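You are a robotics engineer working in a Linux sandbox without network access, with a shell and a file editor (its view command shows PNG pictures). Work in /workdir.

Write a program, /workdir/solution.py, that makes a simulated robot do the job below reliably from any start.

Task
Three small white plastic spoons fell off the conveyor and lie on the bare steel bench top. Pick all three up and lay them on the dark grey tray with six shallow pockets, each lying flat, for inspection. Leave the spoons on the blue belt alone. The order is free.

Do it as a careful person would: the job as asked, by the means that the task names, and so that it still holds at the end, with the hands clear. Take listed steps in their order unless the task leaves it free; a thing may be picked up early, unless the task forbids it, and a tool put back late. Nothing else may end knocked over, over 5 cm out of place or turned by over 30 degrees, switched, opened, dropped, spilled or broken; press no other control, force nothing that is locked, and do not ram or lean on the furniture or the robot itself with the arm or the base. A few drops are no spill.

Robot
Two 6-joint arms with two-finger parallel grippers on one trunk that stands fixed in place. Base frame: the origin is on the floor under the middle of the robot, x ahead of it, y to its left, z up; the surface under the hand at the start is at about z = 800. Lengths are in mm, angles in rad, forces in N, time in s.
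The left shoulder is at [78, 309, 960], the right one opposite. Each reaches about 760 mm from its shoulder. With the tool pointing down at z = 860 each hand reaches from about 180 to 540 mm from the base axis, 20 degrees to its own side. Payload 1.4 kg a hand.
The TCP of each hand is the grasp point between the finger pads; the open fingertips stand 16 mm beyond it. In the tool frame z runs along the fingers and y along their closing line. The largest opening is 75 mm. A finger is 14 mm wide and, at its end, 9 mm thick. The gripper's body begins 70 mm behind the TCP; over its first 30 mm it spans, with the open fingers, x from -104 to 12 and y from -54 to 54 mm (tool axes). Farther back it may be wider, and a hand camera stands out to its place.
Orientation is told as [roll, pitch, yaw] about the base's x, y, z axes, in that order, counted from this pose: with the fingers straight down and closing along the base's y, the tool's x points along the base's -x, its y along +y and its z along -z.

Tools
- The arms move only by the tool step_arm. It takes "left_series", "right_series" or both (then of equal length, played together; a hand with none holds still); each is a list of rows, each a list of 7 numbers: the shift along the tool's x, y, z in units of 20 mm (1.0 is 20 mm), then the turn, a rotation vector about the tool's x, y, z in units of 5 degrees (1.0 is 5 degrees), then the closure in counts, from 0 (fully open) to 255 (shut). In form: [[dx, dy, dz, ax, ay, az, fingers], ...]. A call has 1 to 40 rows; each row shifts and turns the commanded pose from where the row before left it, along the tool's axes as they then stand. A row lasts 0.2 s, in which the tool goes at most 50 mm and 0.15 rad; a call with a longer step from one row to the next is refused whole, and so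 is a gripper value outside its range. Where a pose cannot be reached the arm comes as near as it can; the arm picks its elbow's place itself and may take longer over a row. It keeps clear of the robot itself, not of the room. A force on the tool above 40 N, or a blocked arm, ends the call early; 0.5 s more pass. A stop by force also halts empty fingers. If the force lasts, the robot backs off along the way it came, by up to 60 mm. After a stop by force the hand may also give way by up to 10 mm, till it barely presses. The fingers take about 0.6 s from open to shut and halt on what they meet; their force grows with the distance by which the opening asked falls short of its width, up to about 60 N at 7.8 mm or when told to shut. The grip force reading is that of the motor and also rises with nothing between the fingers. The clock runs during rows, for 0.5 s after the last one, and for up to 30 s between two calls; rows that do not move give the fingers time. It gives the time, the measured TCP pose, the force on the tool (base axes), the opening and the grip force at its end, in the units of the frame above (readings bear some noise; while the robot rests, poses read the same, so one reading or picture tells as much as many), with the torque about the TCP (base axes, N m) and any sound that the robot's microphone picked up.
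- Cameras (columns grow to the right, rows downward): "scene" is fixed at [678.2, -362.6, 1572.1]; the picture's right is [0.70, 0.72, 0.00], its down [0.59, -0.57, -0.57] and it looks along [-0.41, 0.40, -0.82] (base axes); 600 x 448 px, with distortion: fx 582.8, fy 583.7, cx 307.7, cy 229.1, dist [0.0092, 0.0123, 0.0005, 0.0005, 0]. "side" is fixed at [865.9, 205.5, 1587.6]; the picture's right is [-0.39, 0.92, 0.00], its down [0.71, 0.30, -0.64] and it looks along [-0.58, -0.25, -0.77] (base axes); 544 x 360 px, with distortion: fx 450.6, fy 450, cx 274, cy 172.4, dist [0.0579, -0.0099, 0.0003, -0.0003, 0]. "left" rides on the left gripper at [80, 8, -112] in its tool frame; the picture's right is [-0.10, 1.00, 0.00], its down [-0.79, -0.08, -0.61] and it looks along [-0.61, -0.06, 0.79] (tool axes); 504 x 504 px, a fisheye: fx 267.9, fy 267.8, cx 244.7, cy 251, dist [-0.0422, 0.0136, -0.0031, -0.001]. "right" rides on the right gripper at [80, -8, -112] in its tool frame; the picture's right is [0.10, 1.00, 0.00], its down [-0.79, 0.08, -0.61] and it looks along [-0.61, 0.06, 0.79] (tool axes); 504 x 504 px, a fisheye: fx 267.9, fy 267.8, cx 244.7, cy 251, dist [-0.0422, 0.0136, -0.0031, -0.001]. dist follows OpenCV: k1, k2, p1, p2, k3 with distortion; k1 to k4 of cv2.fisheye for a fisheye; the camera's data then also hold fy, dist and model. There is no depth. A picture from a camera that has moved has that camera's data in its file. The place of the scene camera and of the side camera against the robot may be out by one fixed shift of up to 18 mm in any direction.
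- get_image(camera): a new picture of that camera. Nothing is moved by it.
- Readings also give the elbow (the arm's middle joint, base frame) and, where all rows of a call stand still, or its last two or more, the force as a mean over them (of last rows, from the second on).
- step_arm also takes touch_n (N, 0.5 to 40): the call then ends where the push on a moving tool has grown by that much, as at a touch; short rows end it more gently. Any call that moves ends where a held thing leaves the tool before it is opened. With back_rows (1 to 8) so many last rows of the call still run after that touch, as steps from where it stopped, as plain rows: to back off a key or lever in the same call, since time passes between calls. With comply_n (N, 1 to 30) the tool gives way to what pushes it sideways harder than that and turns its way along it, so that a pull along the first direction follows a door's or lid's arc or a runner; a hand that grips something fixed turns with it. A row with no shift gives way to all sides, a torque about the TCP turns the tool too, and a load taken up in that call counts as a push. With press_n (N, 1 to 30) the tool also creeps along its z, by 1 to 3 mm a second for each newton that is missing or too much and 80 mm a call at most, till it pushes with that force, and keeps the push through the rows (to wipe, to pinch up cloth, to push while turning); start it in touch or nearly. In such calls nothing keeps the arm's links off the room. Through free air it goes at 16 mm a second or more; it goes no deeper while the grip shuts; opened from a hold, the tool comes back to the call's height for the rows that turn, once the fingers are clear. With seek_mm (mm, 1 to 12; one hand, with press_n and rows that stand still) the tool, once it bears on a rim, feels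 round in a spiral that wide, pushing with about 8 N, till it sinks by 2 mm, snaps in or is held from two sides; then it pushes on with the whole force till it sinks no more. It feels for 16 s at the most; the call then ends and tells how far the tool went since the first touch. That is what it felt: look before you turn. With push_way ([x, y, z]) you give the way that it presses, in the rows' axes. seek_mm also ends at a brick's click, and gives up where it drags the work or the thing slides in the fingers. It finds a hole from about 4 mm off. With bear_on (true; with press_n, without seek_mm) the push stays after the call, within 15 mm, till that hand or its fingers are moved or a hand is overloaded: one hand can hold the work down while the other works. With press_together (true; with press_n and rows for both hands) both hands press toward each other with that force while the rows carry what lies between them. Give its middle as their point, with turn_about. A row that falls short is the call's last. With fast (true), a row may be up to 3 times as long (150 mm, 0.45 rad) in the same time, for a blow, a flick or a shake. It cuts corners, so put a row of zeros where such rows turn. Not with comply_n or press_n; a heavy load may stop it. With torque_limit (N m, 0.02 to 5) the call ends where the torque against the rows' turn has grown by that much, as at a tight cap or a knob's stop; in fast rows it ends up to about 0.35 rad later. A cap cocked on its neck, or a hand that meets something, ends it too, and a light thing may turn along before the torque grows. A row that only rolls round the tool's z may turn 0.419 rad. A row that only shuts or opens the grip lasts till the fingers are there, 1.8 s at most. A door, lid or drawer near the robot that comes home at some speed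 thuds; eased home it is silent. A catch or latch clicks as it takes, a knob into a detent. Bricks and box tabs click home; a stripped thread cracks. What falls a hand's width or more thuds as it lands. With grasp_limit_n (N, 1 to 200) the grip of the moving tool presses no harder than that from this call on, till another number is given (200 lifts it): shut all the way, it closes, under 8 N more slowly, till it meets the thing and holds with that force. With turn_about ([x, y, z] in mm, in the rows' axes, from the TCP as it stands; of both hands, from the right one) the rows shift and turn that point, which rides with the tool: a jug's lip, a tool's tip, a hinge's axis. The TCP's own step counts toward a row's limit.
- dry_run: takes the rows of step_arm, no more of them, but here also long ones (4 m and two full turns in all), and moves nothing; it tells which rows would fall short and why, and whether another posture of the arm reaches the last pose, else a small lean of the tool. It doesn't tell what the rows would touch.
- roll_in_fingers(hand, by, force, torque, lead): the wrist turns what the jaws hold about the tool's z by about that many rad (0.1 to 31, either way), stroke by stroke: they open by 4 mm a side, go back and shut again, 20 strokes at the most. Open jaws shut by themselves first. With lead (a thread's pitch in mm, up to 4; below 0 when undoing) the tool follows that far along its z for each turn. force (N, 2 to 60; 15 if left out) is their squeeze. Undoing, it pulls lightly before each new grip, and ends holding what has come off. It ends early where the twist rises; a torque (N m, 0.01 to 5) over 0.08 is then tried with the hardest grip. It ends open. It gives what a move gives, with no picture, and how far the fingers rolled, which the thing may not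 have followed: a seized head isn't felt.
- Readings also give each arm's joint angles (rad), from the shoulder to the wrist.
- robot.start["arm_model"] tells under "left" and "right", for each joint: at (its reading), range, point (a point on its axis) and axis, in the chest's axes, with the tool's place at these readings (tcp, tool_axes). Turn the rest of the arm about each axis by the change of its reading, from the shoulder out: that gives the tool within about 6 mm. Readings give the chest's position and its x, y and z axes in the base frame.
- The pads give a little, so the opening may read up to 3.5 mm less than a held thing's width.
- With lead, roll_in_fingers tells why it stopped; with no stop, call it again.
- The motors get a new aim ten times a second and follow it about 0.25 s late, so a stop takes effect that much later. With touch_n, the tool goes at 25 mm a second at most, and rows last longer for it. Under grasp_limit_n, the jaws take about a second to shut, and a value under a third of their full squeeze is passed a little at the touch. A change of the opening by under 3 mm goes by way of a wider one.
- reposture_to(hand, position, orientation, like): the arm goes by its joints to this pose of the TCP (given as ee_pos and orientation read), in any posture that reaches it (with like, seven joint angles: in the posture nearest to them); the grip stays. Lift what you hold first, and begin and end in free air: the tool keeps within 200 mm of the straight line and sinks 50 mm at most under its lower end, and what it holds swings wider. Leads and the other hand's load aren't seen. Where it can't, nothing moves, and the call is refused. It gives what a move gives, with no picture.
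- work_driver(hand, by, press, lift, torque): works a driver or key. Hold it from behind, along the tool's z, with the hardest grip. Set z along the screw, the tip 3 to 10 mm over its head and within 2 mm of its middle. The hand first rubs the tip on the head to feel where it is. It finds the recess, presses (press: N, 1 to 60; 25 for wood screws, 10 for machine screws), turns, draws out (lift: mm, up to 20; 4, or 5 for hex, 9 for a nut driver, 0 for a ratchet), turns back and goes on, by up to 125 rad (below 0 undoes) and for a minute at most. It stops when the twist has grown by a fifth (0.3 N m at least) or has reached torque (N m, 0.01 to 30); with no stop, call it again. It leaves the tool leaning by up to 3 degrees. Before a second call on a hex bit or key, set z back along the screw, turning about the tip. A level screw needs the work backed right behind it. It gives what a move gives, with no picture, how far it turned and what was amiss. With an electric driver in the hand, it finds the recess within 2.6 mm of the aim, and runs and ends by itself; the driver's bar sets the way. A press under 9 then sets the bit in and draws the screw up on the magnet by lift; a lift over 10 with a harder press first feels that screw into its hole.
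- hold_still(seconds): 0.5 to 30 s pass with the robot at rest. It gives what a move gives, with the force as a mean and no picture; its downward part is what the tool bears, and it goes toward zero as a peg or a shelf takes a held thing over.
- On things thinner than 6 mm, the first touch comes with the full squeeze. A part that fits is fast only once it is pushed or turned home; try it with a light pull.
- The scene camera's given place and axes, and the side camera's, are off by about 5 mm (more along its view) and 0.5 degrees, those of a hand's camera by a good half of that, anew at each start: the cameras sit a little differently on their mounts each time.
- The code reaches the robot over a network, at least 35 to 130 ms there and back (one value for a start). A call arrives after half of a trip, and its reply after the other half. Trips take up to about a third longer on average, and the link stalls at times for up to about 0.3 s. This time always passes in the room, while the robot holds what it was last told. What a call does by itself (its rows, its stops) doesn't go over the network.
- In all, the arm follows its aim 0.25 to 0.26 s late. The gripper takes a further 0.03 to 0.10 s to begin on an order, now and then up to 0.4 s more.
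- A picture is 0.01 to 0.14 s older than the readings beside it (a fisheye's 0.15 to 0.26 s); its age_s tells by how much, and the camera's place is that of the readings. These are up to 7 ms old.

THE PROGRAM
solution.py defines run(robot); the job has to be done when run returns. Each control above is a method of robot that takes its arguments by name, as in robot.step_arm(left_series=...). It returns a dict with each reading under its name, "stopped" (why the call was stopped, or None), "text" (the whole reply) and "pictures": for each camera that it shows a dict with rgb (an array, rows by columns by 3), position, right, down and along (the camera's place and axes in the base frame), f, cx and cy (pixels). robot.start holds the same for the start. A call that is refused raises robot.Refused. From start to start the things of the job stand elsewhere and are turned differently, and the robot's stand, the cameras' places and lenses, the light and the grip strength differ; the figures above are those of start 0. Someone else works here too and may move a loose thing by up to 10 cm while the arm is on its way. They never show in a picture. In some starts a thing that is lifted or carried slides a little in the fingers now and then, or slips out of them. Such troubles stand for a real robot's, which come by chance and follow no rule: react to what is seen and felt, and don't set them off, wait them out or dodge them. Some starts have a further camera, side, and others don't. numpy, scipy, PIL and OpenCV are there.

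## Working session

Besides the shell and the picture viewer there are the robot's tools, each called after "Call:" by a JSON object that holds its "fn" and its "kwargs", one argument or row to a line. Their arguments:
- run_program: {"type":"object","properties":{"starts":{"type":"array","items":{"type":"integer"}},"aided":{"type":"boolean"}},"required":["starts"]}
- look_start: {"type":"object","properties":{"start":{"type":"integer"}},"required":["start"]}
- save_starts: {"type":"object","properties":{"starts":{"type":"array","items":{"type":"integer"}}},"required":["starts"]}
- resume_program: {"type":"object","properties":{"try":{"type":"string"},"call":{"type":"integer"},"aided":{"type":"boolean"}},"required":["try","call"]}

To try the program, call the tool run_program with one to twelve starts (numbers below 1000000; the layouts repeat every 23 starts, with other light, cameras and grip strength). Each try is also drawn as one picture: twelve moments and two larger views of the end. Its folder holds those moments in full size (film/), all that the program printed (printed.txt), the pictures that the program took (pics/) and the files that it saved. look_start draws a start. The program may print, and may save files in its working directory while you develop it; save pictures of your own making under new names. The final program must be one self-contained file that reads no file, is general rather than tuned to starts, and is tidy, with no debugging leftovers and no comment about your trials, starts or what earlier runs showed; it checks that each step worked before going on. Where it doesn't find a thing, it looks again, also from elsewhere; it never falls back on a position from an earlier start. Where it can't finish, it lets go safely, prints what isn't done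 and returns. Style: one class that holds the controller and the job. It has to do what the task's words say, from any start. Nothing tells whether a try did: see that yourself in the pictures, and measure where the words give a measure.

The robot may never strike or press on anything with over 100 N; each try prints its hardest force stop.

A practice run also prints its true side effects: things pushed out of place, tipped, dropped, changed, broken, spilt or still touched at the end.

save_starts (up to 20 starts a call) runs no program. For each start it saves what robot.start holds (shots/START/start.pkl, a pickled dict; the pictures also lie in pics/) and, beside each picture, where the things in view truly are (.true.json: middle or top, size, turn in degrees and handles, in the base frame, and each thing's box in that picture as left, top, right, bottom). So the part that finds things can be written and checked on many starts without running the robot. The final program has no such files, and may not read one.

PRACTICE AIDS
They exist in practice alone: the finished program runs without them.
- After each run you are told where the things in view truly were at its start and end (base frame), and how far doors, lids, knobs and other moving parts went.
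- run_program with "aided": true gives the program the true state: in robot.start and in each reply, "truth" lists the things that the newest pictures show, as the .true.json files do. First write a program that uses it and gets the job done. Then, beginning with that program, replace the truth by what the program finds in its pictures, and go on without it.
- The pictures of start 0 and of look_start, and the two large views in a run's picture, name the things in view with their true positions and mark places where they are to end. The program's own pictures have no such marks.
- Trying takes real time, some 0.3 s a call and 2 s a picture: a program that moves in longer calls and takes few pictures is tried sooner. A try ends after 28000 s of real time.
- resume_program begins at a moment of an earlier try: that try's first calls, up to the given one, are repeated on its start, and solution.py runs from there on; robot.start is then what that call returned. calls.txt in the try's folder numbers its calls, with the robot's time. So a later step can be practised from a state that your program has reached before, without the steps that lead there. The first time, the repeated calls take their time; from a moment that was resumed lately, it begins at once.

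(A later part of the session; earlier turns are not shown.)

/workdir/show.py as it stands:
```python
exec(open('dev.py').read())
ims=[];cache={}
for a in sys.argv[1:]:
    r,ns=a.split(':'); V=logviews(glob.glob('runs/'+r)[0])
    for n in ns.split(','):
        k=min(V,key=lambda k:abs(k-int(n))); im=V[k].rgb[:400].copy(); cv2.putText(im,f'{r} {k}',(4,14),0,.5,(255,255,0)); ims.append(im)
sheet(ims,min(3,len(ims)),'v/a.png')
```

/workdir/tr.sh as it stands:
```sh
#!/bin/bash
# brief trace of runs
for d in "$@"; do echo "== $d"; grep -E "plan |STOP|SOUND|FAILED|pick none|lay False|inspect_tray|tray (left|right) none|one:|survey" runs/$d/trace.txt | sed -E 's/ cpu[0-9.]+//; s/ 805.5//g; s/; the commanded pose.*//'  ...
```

Call:
{"fn": "run_program", "kwargs": {
  "starts": [0,1,2,5,8,16],
  "aided": true
}}

```text
start 0: the program ran to its end; ended at 618 s after 416 calls; force stops 0; side effects: none; picture: runs/008_start0/film.png
truly, at the start (base frame, mm): plastic spoon middle [538.0, 152.0, 803.0], turned -21.0 degrees; sample tray middle [432.0, -23.0, 805.0], turned -85.0 degrees; plastic spoon middle [382.0, -265.0, 803.0], turned 163.0 degrees; plastic spoon middle [392.0, -158.0, 803.0], turned 15.0 degrees; tare key middle [533.0, 407.0, 836.0], slid to -0.0 (shut 0.0, open 2.0); sample cup middle [546.0, 300.0, 828.0], turned -90.0 degrees; bench scale middle [601.0, 450.0, 821.0], turned -90.0 degrees; batch card middle [551.0, 625.0, 801.0], turned -86.0 degrees; catch tray middle [704.0, -171.0, 825.0], turned -90.0 degrees; tub lid middle [671.0, 305.0, 856.0], turned -90.0 degrees; scrap cup middle [625.0, -485.0, 828.0], turned -90.0 degrees; batch tub middle [671.0, 305.0, 829.0], turned -90.0 degrees
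truly, at the end (base frame, mm): plastic spoon middle [538.0, 152.0, 803.0], turned -21.0 degrees; sample tray middle [432.0, -23.0, 805.0], turned -85.0 degrees; plastic spoon middle [390.0, 9.0, 808.0], turned -84.0 degrees; plastic spoon middle [396.0, -62.0, 808.0], turned 94.0 degrees; tare key middle [533.0, 407.0, 836.0], slid to -0.0 (shut 0.0, open 2.0); sample cup middle [546.0, 300.0, 828.0], turned -90.0 degrees; bench scale middle [601.0, 450.0, 821.0], turned -90.0 degrees; tub lid middle [671.0, 305.0, 856.0], turned -90.0 degrees; scrap cup middle [625.0, -485.0, 828.0], turned -90.0 degrees
truly, parts that move: tare key slides from 0 (shut) to 2 (open) mm: -0 at the start, -0 to -0 on the way, -0 at the end; encoder arm turns from 0 (shut) to 100 (open) degrees: -0 at the start, -0 to -0 on the way, -0 at the end; measuring wheel turns from 0 (shut) to 360 (open) degrees: -0 at the start, -0 to -0 on the way, -0 at the end; start button slides from 0 (shut) to 4 (open) mm: -0 at the start, -0 to -0 on the way, -0 at the end; speed dial turns from 0 (shut) to 120 (open) degrees: 0 at the start, 0 to 0 on the way, 0 at the end
Not done: only 2 of 3 spoons were seen lying flat in pockets of the tray.

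start 1: the program ran to its end; ended at 370 s after 265 calls; force stops 0; side effects: none; picture: runs/008_start1/film.png
truly, at the start (base frame, mm): plastic spoon middle [303.0, 42.0, 803.0], turned -76.0 degrees; sample tray middle [457.0, 80.0, 805.0], turned 174.0 degrees; plastic spoon middle [402.0, -186.0, 803.0], turned 151.0 degrees; plastic spoon middle [294.0, -184.0, 803.0], turned 162.0 degrees; sample cup middle [560.0, 300.0, 828.0], turned -90.0 degrees; catch tray middle [654.0, -171.0, 825.0], turned -90.0 degrees; measuring wheel middle [715.0, -6.0, 932.0], turned to -0.0 degrees (shut 0.0, open 360.0); tare key middle [547.0, 407.0, 836.0], slid to -0.0 (shut 0.0, open 2.0); encoder arm middle [731.0, 31.0, 929.0], turned to -0.0 degrees (shut 0.0, open 100.0); tub lid middle [685.0, 305.0, 856.0], turned -90.0 degrees; batch tub middle [685.0, 305.0, 829.0], turned -90.0 degrees
truly, at the end (base frame, mm): plastic spoon middle [422.0, 120.0, 808.0], turned -4.0 degrees; sample tray middle [456.0, 79.0, 805.0], turned 174.0 degrees; plastic spoon middle [489.0, 39.0, 808.0], turned -6.0 degrees; plastic spoon middle [409.0, 42.0, 808.0], turned 155.0 degrees; tare key middle [547.0, 407.0, 836.0], slid to -0.0 (shut 0.0, open 2.0); sample cup middle [560.0, 300.0, 828.0], turned -90.0 degrees; scrap cup middle [575.0, -485.0, 828.0], turned -90.0 degrees; bench scale middle [615.0, 450.0, 821.0], turned -90.0 degrees; start button middle [572.0, -605.0, 874.0], slid to -0.0 (shut 0.0, open 4.0)
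truly, parts that move: measuring wheel turns from 0 (shut) to 360 (open) degrees: -0 at the start, -0 to -0 on the way, -0 at the end; tare key slides from 0 (shut) to 2 (open) mm: -0 at the start, -0 to -0 on the way, -0 at the end; encoder arm turns from 0 (shut) to 100 (open) degrees: -0 at the start, -0 to -0 on the way, -0 at the end; start button slides from 0 (shut) to 4 (open) mm: -0 at the start, -0 to -0 on the way, -0 at the end
Done: all three spoons lie flat in pockets of the tray.

start 2: the program ran to its end; ended at 226 s after 164 calls; force stops 0; side effects: none; picture: runs/008_start2/film.png
truly, at the start (base frame, mm): plastic spoon middle [426.0, 174.0, 803.0], turned -16.0 degrees; sample tray middle [404.0, 67.0, 805.0], turned 170.0 degrees; plastic spoon middle [466.0, -157.0, 803.0], turned -73.0 degrees; plastic spoon middle [342.0, -206.0, 803.0], turned -46.0 degrees; sample cup middle [535.0, 350.0, 828.0], turned -90.0 degrees; measuring wheel middle [665.0, 44.0, 932.0], turned to -0.0 degrees (shut 0.0, open 360.0); encoder arm middle [681.0, 81.0, 929.0], turned to -0.0 degrees (shut 0.0, open 100.0); tare key middle [522.0, 457.0, 836.0], slid to -0.0 (shut 0.0, open 2.0); catch tray middle [604.0, -121.0, 825.0], turned -90.0 degrees; tub lid middle [660.0, 355.0, 856.0], turned -90.0 degrees
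truly, at the end (base frame, mm): plastic spoon middle [446.0, 104.0, 808.0], turned -12.0 degrees; sample tray middle [405.0, 73.0, 805.0], turned 170.0 degrees; plastic spoon middle [362.0, 39.0, 808.0], turned 167.0 degrees; plastic spoon middle [369.0, 79.0, 808.0], turned -10.0 degrees; sample cup middle [535.0, 350.0, 828.0], turned -90.0 degrees; scrap cup middle [525.0, -435.0, 828.0], turned -90.0 degrees; tare key middle [522.0, 457.0, 836.0], slid to -0.0 (shut 0.0, open 2.0); start button middle [522.0, -555.0, 874.0], slid to -0.0 (shut 0.0, open 4.0); stop button middle [522.0, -625.0, 874.0], slid to -0.0 (shut 0.0, open 4.0); bench scale middle [590.0, 500.0, 821.0], turned -90.0 degrees; speed dial middle [595.0, -555.0, 883.0], turned to 0.0 degrees (shut 0.0, open 120.0); tub lid middle [660.0, 355.0, 856.0], turned -90.0 degrees
truly, parts that move: measuring wheel turns from 0 (shut) to 360 (open) degrees: -0 at the start, -0 to -0 on the way, -0 at the end; encoder arm turns from 0 (shut) to 100 (open) degrees: -0 at the start, -0 to -0 on the way, -0 at the end; tare key slides from 0 (shut) to 2 (open) mm: -0 at the start, -0 to -0 on the way, -0 at the end; start button slides from 0 (shut) to 4 (open) mm: -0 at the start, -0 to -0 on the way, -0 at the end; stop button slides from 0 (shut) to 4 (open) mm: -0 at the start, -0 to -0 on the way, -0 at the end; speed dial turns from 0 (shut) to 120 (open) degrees: 0 at the start, 0 to 0 on the way, 0 at the end
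Done: all three spoons lie flat in pockets of the tray.

start 5: the program ran to its end; ended at 457 s after 298 calls; force stops 0; side effects: none; picture: runs/008_start5/film.png
truly, at the start (base frame, mm): plastic spoon middle [470.0, 235.0, 803.0], turned 178.0 degrees; sample tray middle [431.0, 44.0, 805.0], turned 177.0 degrees; plastic spoon middle [301.0, 5.0, 803.0], turned 135.0 degrees; plastic spoon middle [428.0, -97.0, 803.0], turned 40.0 degrees; tare key middle [483.0, 507.0, 836.0], slid to -0.0 (shut 0.0, open 2.0); sample cup middle [496.0, 400.0, 828.0], turned -90.0 degrees; bench scale middle [551.0, 550.0, 821.0], turned -90.0 degrees; batch card middle [501.0, 725.0, 801.0], turned -86.0 degrees; catch tray middle [654.0, -71.0, 825.0], turned -90.0 degrees; tub lid middle [621.0, 405.0, 856.0], turned -90.0 degrees; scrap cup middle [575.0, -385.0, 828.0], turned -90.0 degrees; batch tub middle [621.0, 405.0, 829.0], turned -90.0 degrees
truly, at the end (base frame, mm): plastic spoon middle [399.0, 85.0, 808.0], turned 176.0 degrees; sample tray middle [431.0, 44.0, 805.0], turned 177.0 degrees; plastic spoon middle [395.0, 45.0, 808.0], turned 176.0 degrees; plastic spoon middle [392.0, 8.0, 808.0], turned -3.0 degrees; sample cup middle [496.0, 400.0, 828.0], turned -90.0 degrees; tare key middle [483.0, 507.0, 836.0], slid to -0.0 (shut 0.0, open 2.0); scrap cup middle [575.0, -385.0, 828.0], turned -90.0 degrees; start button middle [572.0, -505.0, 874.0], slid to -0.0 (shut 0.0, open 4.0); tub lid middle [621.0, 405.0, 856.0], turned -90.0 degrees; bench scale middle [551.0, 550.0, 821.0], turned -90.0 degrees; batch tub middle [621.0, 405.0, 829.0], turned -90.0 degrees; stop button middle [572.0, -575.0, 874.0],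 slid to -0.0 (shut 0.0, open 4.0); speed dial middle [645.0, -505.0, 883.0], turned to 0.0 degrees (shut 0.0, open 120.0)
truly, parts that move: tare key slides from 0 (shut) to 2 (open) mm: -0 at the start, -0 to -0 on the way, -0 at the end; start button slides from 0 (shut) to 4 (open) mm: -0 at the start, -0 to -0 on the way, -0 at the end; stop button slides from 0 (shut) to 4 (open) mm: -0 at the start, -0 to -0 on the way, -0 at the end; speed dial turns from 0 (shut) to 120 (open) degrees: 0 at the start, 0 to 0 on the way, 0 at the end; measuring wheel turns from 0 (shut) to 360 (open) degrees: -0 at the start, -0 to -0 on the way, -0 at the end; encoder arm turns from 0 (shut) to 100 (open) degrees: -0 at the start, -0 to -0 on the way, -0 at the end; direction switch turns from 0 (shut) to 60 (open) degrees: 0 at the start, 0 to 0 on the way, 0 at the end; main switch turns from 0 (shut) to 90 (open) degrees: 90 at the start, 90 to 90 on the way, 90 at the end
Done: all three spoons lie flat in pockets of the tray.

start 8: the program ran to its end; ended at 681 s after 538 calls; force stops 0; side effects: none; picture: runs/008_start8/film.png
truly, at the start (base frame, mm): plastic spoon middle [414.0, 90.0, 803.0], turned -123.0 degrees; sample tray middle [269.0, 64.0, 805.0], turned 77.0 degrees; plastic spoon middle [470.0, -67.0, 803.0], turned 92.0 degrees; plastic spoon middle [341.0, -268.0, 803.0], turned 109.0 degrees; tare key middle [484.0, 457.0, 836.0], slid to -0.0 (shut 0.0, open 2.0); sample cup middle [497.0, 350.0, 828.0], turned -90.0 degrees; bench scale middle [552.0, 500.0, 821.0], turned -90.0 degrees; catch tray middle [604.0, -121.0, 825.0], turned -90.0 degrees; batch card middle [502.0, 675.0, 801.0], turned -86.0 degrees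; tub lid middle [622.0, 355.0, 856.0], turned -90.0 degrees; batch tub middle [622.0, 355.0, 829.0], turned -90.0 degrees; scrap cup middle [525.0, -435.0, 828.0], turned -90.0 degrees; measuring wheel middle [665.0, 44.0, 932.0], turned to -0.0 degrees (shut 0.0, open 360.0); plastic spoon middle [717.0, -109.0, 903.0], turned -125.0 degrees; encoder arm middle [681.0, 81.0, 929.0], turned to -0.0 degrees (shut 0.0, open 100.0); pre-inked stamp middle [612.0, 700.0, 838.0], turned -90.0 degrees
truly, at the end (base frame, mm): plastic spoon middle [259.0, 144.0, 808.0], turned -96.0 degrees; sample tray middle [294.0, 103.0, 805.0], turned 83.0 degrees; plastic spoon middle [252.0, 73.0, 808.0], turned 76.0 degrees; plastic spoon middle [290.0, 69.0, 808.0], turned -98.0 degrees; sample cup middle [497.0, 350.0, 828.0], turned -90.0 degrees; tare key middle [484.0, 457.0, 836.0], slid to -0.0 (shut 0.0, open 2.0); scrap cup middle [525.0, -435.0, 828.0], turned -90.0 degrees; start button middle [522.0, -555.0, 874.0], slid to -0.0 (shut 0.0, open 4.0); bench scale middle [552.0, 500.0, 821.0], turned -90.0 degrees; tub lid middle [622.0, 355.0, 856.0], turned -90.0 degrees; batch tub middle [622.0, 355.0, 829.0], turned -90.0 degrees; stop button middle [522.0, -625.0, 874.0], slid to -0.0 (shut 0.0, open 4.0); speed dial middle [595.0, -555.0, 883.0], turned to 0.0 degrees (shut 0.0, open 120.0); scorched spoon middle [614.0, -456.0, 807.0], turned 86.0 degrees; inspection dish middle [645.0, -425.0, 808.0], turned -90.0 degrees
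truly, parts that move: tare key slides from 0 (shut) to 2 (open) mm: -0 at the start, -0 to -0 on the way, -0 at the end; measuring wheel turns from 0 (shut) to 360 (open) degrees: -0 at the start, -0 to -0 on the way, -0 at the end; encoder arm turns from 0 (shut) to 100 (open) degrees: -0 at the start, -0 to -0 on the way, -0 at the end; start button slides from 0 (shut) to 4 (open) mm: -0 at the start, -0 to -0 on the way, -0 at the end; stop button slides from 0 (shut) to 4 (open) mm: -0 at the start, -0 to -0 on the way, -0 at the end; speed dial turns from 0 (shut) to 120 (open) degrees: 0 at the start, 0 to 0 on the way, 0 at the end; main switch turns from 0 (shut) to 90 (open) degrees: 90 at the start, 90 to 90 on the way, 90 at the end
Done: all three spoons lie flat in pockets of the tray.

start 16: the program ran to its end; ended at 1015 s after 684 calls; force stops 0; side effects: none; picture: runs/008_start16/film.png
truly, at the start (base frame, mm): plastic spoon middle [527.0, 224.0, 803.0], turned 16.0 degrees; sample tray middle [503.0, -108.0, 805.0], turned 6.0 degrees; plastic spoon middle [431.0, -288.0, 803.0], turned -114.0 degrees; plastic spoon middle [338.0, -137.0, 803.0], turned 134.0 degrees; tare key middle [587.0, 407.0, 836.0], slid to -0.0 (shut 0.0, open 2.0); sample cup middle [600.0, 300.0, 828.0], turned -90.0 degrees; bench scale middle [655.0, 450.0, 821.0], turned -90.0 degrees; batch card middle [605.0, 625.0, 801.0], turned -86.0 degrees; scrap cup middle [625.0, -485.0, 828.0], turned -90.0 degrees; catch tray middle [704.0, -171.0, 825.0], turned -90.0 degrees
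truly, at the end (base frame, mm): plastic spoon middle [469.0, -82.0, 808.0], turned -4.0 degrees; sample tray middle [503.0, -119.0, 805.0], turned 7.0 degrees; plastic spoon middle [381.0, -2.0, 803.0], turned 178.0 degrees; plastic spoon middle [475.0, -160.0, 808.0], turned -160.0 degrees; tare key middle [587.0, 407.0, 836.0], slid to -0.0 (shut 0.0, open 2.0); sample cup middle [600.0, 300.0, 828.0], turned -90.0 degrees; scrap cup middle [625.0, -485.0, 828.0], turned -90.0 degrees
truly, parts that move: tare key slides from 0 (shut) to 2 (open) mm: -0 at the start, -0 to -0 on the way, -0 at the end; encoder arm turns from 0 (shut) to 100 (open) degrees: -0 at the start, -0 to -0 on the way, -0 at the end; measuring wheel turns from 0 (shut) to 360 (open) degrees: -0 at the start, -0 to -0 on the way, -0 at the end; start button slides from 0 (shut) to 4 (open) mm: -0 at the start, -0 to -0 on the way, -0 at the end; speed dial turns from 0 (shut) to 120 (open) degrees: 0 at the start, 0 to 0 on the way, 0 at the end; stop button slides from 0 (shut) to 4 (open) mm: -0 at the start, -0 to -0 on the way, -0 at the end
Not done: only 2 of 3 spoons were seen lying flat in pockets of the tray.
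```

```bash
cd /workdir; W=150 ./tr.sh 008_start0 008_start2 | head -70
```

```text
== 008_start0
[0-44 t52] survey (409.7 -156.9 16)0.57/0 (559.1 151.5 -22)0.41/0 (389.1 -262.7 162)0.61/0
[44-47 t72] inspect_tray True seated [] blocked [] (409.7 -156.9 16)0.57/0 (559.1 151.5 -22)0.41/0 (389.1 -262.7 162)0.61/0
[47-47 t72] plan left (559.1 151.5 -22) turned -0 lean 14 open 40 cost 0.79
[47-66 t99] pick none
[73-73 t105] plan right (389.1 -262.7 162) turned 180 lean 0 open 40 cost 0.14
[102-106 t153] inspect_tray True seated [5] blocked [5] (409.7 -156.9 16)0.57/0 (559.2 154.4 -22)0.57/1
[106-106 t153] plan right (409.7 -156.9 16) turned -0 lean 0 open 40 cost 0.31
[141-145 t202] inspect_tray True seated [2, 5] blocked [2, 5] (559.2 154.4 -22)0.57/1
[145-145 t202] plan left (559.2 154.4 -22) turned 0 lean 14 open 40 cost 0.98
[145-165 t228] pick none
[171-171 t234] plan left (560.8 154.0 -16) turned -0 lean 14 open 33 cost 1.98
[171-186 t255] pick none
[192-192 t261] plan none
[199-199 t273] measure_tray left none
[192-227 t304] survey (560.0 153.7 -17)0.59/3 (515.2 171.2 158)0.28/0 (419.8 -104.1 -80)0.29/0
[227-230 t323] inspect_tray True seated [2, 5] blocked [2, 5] (560.0 153.7 -17)0.59/3 (515.2 171.2 158)0.28/0 (419.8 -104.1 -80)0.29/0
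[230-230 t323] plan left (560.0 153.7 -17) turned 0 lean 14 open 33 cost 1.98
[230-247 t347] pick none
[255-255 t354] plan left (513.9 170.1 158) turned 180 lean 7 open 40 cost 0.61
[255-260 t363] pick none
[264-264 t367] plan none
[267-267 t374] measure_tray left none
[286-286 t401] measure_tray right none
[264-304 t424] survey (558.4 150.5 -22)0.49/4 (419.8 -104.1 -80)0.29/0 (197.8 114.2 -144)0.29/0
[304-307 t444] inspect_tray True seated [2, 5] blocked [2, 5] (558.4 150.5 -22)0.49/4 (419.8 -104.1 -80)0.29/0 (197.8 114.2 -144)0.29/0
[307-307 t444] plan right (197.8 114.2 -144) turned 180 lean 0 open 40 cost 0.36
[307-310 t451] pick none
[314-314 t456] plan none
[318-318 t466] measure_tray left none
[321-321 t470] measure_tray left none
[336-336 t492] measure_tray right none
[339-339 t496] measure_tray right none
[314-348 t509] survey (556.9 156.1 -22)0.55/4 (419.8 -104.1 -80)0.29/0
[348-351 t525] inspect_tray True seated [2, 5] blocked [2, 5] (556.9 156.1 -22)0.55/4 (419.8 -104.1 -80)0.29/0
[351-351 t525] plan left (556.9 156.1 -22) turned 20 lean 14 open 40 cost 2.49
[351-365 t548] pick none
[373-373 t556] plan left (560.3 154.3 -22) turned 20 lean 14 open 40 cost 2.49
[373-387 t576] pick none
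[393-393 t582] plan left (559.4 153.4 -23) turned -20 lean 14 open 40 cost 2.51
[393-407 t603] pick none
[415-415 t612] plan none
Not done: only 2 of 3 spoons were seen lying flat in pockets of the tray.
== 008_start2
[0-47 t54] survey (399.4 193.4 161)0.32/0 (446.2 178.9 -16)0.80/0 (488.6 -155.0 -72)0.81/0 (364.4 -203.5 -44)0.68/0 (330.5 -168.5 132)0.28/0
[47-52 t76] inspect_tray True seated [] blocked [] (399.4 193.4 161)0.32/0 (446.2 178.9 -16)0.80/0 (488.6 -155.0 -72)0.81/0 (364.4 -203.5 -44)0.68/0 (
[52-52 t76] plan right (488.6 -155.0 -72) turned 180 lean 7 open 40 cost 0.99
[81-85 t122] inspect_tray True seated [5] blocked [5] (399.4 193.4 161)0.32/0 (446.2 178.9 -16)0.80/0 (364.4 -203.5 -44)0.68/0 (330.5 -168.5 132)0.28/
[85-85 t122] plan right (364.4 -203.5 -44) turned 0 lean 14 open 40 cost 1.22
[85-89 t132] pick none
[93-93 t138] plan right (405.9 -138.6 -3) turned -0 lean 14 open 40 cost 1.08
[123-127 t181] inspect_tray True seated [5, 4] blocked [5, 4] (399.4 193.4 161)0.32/0 (446.2 178.9 -16)0.80/0 (542.6 -144.8 110)0.33/0 (542.7 -187.5 -
[127-127 t181] plan left (446.2 178.9 -16) turned 0 lean 0 open 40 cost 0.01
[159-163 t222] inspect_tray True seated [4, 5, 0] blocked [4, 5, 0] (542.6 -144.8 110)0.33/0 (542.7 -187.5 -98)0.30/0
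Done: all three spoons lie flat in pockets of the tray.
```

```bash
cd /workdir; grep -n -A45 "plan left" runs/008_start2/trace.txt | head -48 | sed -E 's/ cpu[0-9.]+//' | cut -c1-150
```

```text
67:[127-127 t181] plan left (446.2 178.9 805.5 -16) turned 0 lean 0 open 40 cost 0.01
68-[131-131 t190] note_spoons (446.4 178.4 805.5 -16)0.77/1 (542.6 -144.8 805.5 110)0.33/0 (542.7 -187.5 805.5 -98)0.30/0
69-[131-133 t193] settle [0.3 0.5 0. ] [0.1 0.4 0.1] deg F [0.6, -0.9, 1.4]
70-     match 0.50 (447.5 180.7 805.5 -13) moved (0.5 2.5 0.0 2)
71-[135-141 t200] touch_down h 1.0 [ 0.  -0.6 -1.1] [ 0.5  1.2 -0.2] deg F [-5.3, 2.8, 0.4]
72-     match 0.43 (447.3 178.4 805.5 -19) moved (0.4 -2.4 0.0 -6)
73-[143-144 t203] set_fingers left 0 -> 24.9 f 13.9 at (449.1 180.7 817.0 -13)
74-[127-144 t203] pick [ 1.5  0.  11.5]
75-     match 0.51 (471.4 112.7 843.2 -8) moved (-0.3 0.8 0.0 2)
76-[149-149 t208] measure_tray left q0.95 n205 d164 (423.3 79.2 811.6 170) tilt [ 0.1 -0.1]
77-[149-156 t214] settle [1.7 0.5 0.1] [-0.2 -0.6 -0.1] deg F [-6.8, 2.9, -0.6]
78-     match 0.86 (469.3 109.5 819.0 -12) moved (0.6 -0.7 -0.0 -3)
79-[158-158 t216] measure_tray left q0.97 n191 d143 (423.5 79.3 811.4 170) tilt [0.1 0.1]
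80-[158-159 t218] set_fingers left 40.0 -> 39.7 f 0.0 at (470.5 109.3 830.4 -12)
81-[144-159 t218] lay True
82-[163-163 t222] measure_tray left q1.00 n208 d229 (423.9 79.2 811.2 170) tilt [-0.1 -0.1]
83-[159-163 t222] inspect_tray True seated [4, 5, 0] blocked [4, 5, 0] (542.6 -144.8 805.5 110)0.33/0 (542.7 -187.5 805.5 -98)0.30/0
84-Done: all three spoons lie flat in pockets of the tray.
```

```bash
cd /workdir; f(){ sed -E 's/ cpu[0-9.]+//; s/ 805.5//g' | cut -c1-140; }; grep -A8 "^\[47-47.*plan" runs/008_start0/trace.txt | f; grep -A8 "^\[145-145.*plan" runs/008_start0/trace.txt | f;  grep -A20 "^\[52-52.*plan" runs/008_start2/trace.txt | f; sed -n '1,16p' runs/008_start0/trace.txt | f; python show.py 008_start0:55,65,164
```

```text
[47-47 t72] plan left (559.1 151.5 -22) turned -0 lean 14 open 40 cost 0.79
[52-52 t86] note_spoons (409.7 -156.9 16)0.57/0 (558.7 151.0 -22)0.57/1 (389.1 -262.7 162)0.61/0
[52-54 t89] settle [-1.1  0.3 -0.2] [0.1 0.5 0.1] deg F [5.3, -1.7, -0.4]
     match 0.39 (560.8 154.6 -17) moved (0.6 4.1 0.0 5)
[56-57 t92] settle [1.  0.5 0.8] [0.5 0.2 0.6] deg F [10.1, -2.5, 0.2]
     match 0.43 (560.8 155.2 -16) moved (-0.2 0.6 0.0 1)
[60-66 t99] touch_down h 6.0 [-1.4  0.1 -6.4] [ 0.3  1.5 -0. ] deg F [4.4, -2.3, 3.1]
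[47-66 t99] pick none
[73-73 t105] note_spoons (409.7 -156.9 16)0.57/0 (559.2 154.4 -22)0.57/1 (389.1 -262.7 162)0.61/0
[145-145 t202] plan left (559.2 154.4 -22) turned 0 lean 14 open 40 cost 0.98
[150-150 t214] note_spoons (559.0 151.8 -22)0.57/2
[150-157 t222] settle [ 0.2 -0.1 -1. ] [ 0.   0.3 -0.1] deg F [-4.6, 0.2, -1.4]
     match 0.41 (560.8 154.0 -16) moved (0.9 2.6 0.0 6)
[159-165 t228] touch_down h 6.5 [-1.7 -0.6 -6.3] [ 0.3  1.4 -0.1] deg F [-3.8, 1.4, 1.1]
[145-165 t228] pick none
[171-171 t234] note_spoons (560.8 154.0 -16)0.57/2
[171-171 t234] plan left (560.8 154.0 -16) turned -0 lean 14 open 33 cost 1.98
[171-172 t242] set_fingers left 33.0 -> 37.0 f 0.2 at (534.6 161.1 964.2 -16)
[52-52 t76] plan right (488.6 -155.0 -72) turned 180 lean 7 open 40 cost 0.99
[56-56 t87] note_spoons (399.4 193.4 161)0.32/0 (446.2 178.9 -16)0.80/0 (485.7 -160.7 -72)0.68/1 (364.4 -203.5 -44)0.68/0 (330.5 -168.5 132)
[56-58 t91] settle [-0.2  0.2 -0.5] [ 0.2  0.1 -0.3] deg F [-0.1, 0.0, 2.1]
     match 0.63 (485.5 -159.4 -72) moved (-1.3 0.3 0.0 0)
[60-66 t98] touch_down h 1.7 [-0.4 -0.2 -1.7] [-0.3  0.7  0. ] deg F [-3.5, -2.0, 1.0]
     match 0.76 (485.9 -158.9 -72) moved (-0.4 0.5 0.0 -1)
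[68-69 t101] set_fingers right 0 -> 25.0 f 13.4 at (486.6 -159.7 818.4 108)
[52-69 t101] pick [ 0.6  0.  12.9]
     match 0.86 (376.0 44.9 842.4 168) moved (-1.8 -4.1 -0.0 -3)
[73-73 t108] measure_tray right q0.97 n144 d206 (423.6 74.4 809.3 171) tilt [ 0.1 -0.4]
[73-78 t113] settle [ 0.5  0.4 -0.6] [ 0.1 -0.  -0.1] deg F [-3.0, -2.6, 2.7]
     match 0.89 (376.0 42.0 817.4 171) moved (0.5 0.1 0.0 -0)
[80-80 t114] measure_tray right q0.92 n126 d191 (425.3 74.1 808.8 171) tilt [ 0.3 -0.5]
[80-81 t116] set_fingers right 40.0 -> 39.8 f 0.1 at (373.8 38.7 830.7 -6)
[69-81 t116] lay True
[85-85 t122] measure_tray right q1.00 n247 d232 (422.7 79.9 811.0 170) tilt [-0.1  0.1]
[81-85 t122] inspect_tray True seated [5] blocked [5] (399.4 193.4 161)0.32/0 (446.2 178.9 -16)0.80/0 (364.4 -203.5 -44)0.68/0 (330.5 -168.5
[85-85 t122] plan right (364.4 -203.5 -44) turned 0 lean 14 open 40 cost 1.22
[89-89 t132] note_spoons (399.4 193.4 161)0.32/0 (446.2 178.9 -16)0.80/0 (542.6 -144.8 110)0.33/0 (542.7 -187.5 -98)0.30/0 (405.9 -138.6 -3)
[85-89 t132] pick none
[93-93 t138] note_spoons (399.4 193.4 161)0.32/0 (446.2 178.9 -16)0.80/0 (542.6 -144.8 110)0.33/0 (542.7 -187.5 -98)0.30/0 (405.9 -138.6 -3)
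[5-5 t6] measure_tray left q0.84 n237 d428 (452.8 -20.3 810.0 97) tilt [0.1 0.3]
[9-9 t10] measure_tray left q0.93 n283 d367 (447.1 -21.9 811.6 95) tilt [0.1 0.1]
[12-12 t13] measure_tray left q1.00 n257 d280 (446.8 -21.5 811.4 95) tilt [0.  0.2]
[15-15 t16] measure_tray left q0.98 n158 d317 (444.1 -19.1 810.9 95) tilt [0.3 0. ]
[18-18 t20] measure_tray left q0.99 n279 d221 (451.0 -17.2 811.8 95) tilt [-0.1  0.4]
[23-23 t26] measure_tray left q1.00 n285 d221 (448.1 -20.6 811.8 95) tilt [-0. -0.]
[27-27 t32] measure_tray right q0.78 n177 d407 (450.4 -13.9 803.5 98) tilt [ 2.8 -0.1]
[30-30 t35] measure_tray right q0.77 n165 d337 (452.2 -26.0 806.6 98) tilt [2.4 1.1]
[33-33 t38] measure_tray right q1.00 n257 d251 (446.2 -21.6 811.0 95) tilt [-0. -0.]
[37-37 t43] measure_tray right q0.99 n198 d307 (446.1 -21.9 811.2 95) tilt [ 0.2 -0.1]
[40-40 t47] measure_tray right q0.99 n279 d218 (446.7 -22.6 811.0 94) tilt [0.  0.2]
[44-44 t52] measure_tray right q0.99 n285 d215 (447.3 -22.2 811.0 94) tilt [-0.1 -0.3]
[44-44 t52] note_spoons (410.7 -158.2 14)0.43/0 (559.1 151.5 -22)0.41/0
[44-44 t52] note_spoons (410.7 -158.2 14)0.43/0 (559.1 151.5 -22)0.41/0
[44-44 t52] note_spoons (410.7 -158.2 14)0.43/0 (559.1 151.5 -22)0.41/0 (389.1 -262.7 162)0.61/0
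[44-44 t52] note_spoons (408.4 -155.7 14)0.57/0 (559.1 151.5 -22)0.41/0 (389.1 -262.7 162)0.61/0
```

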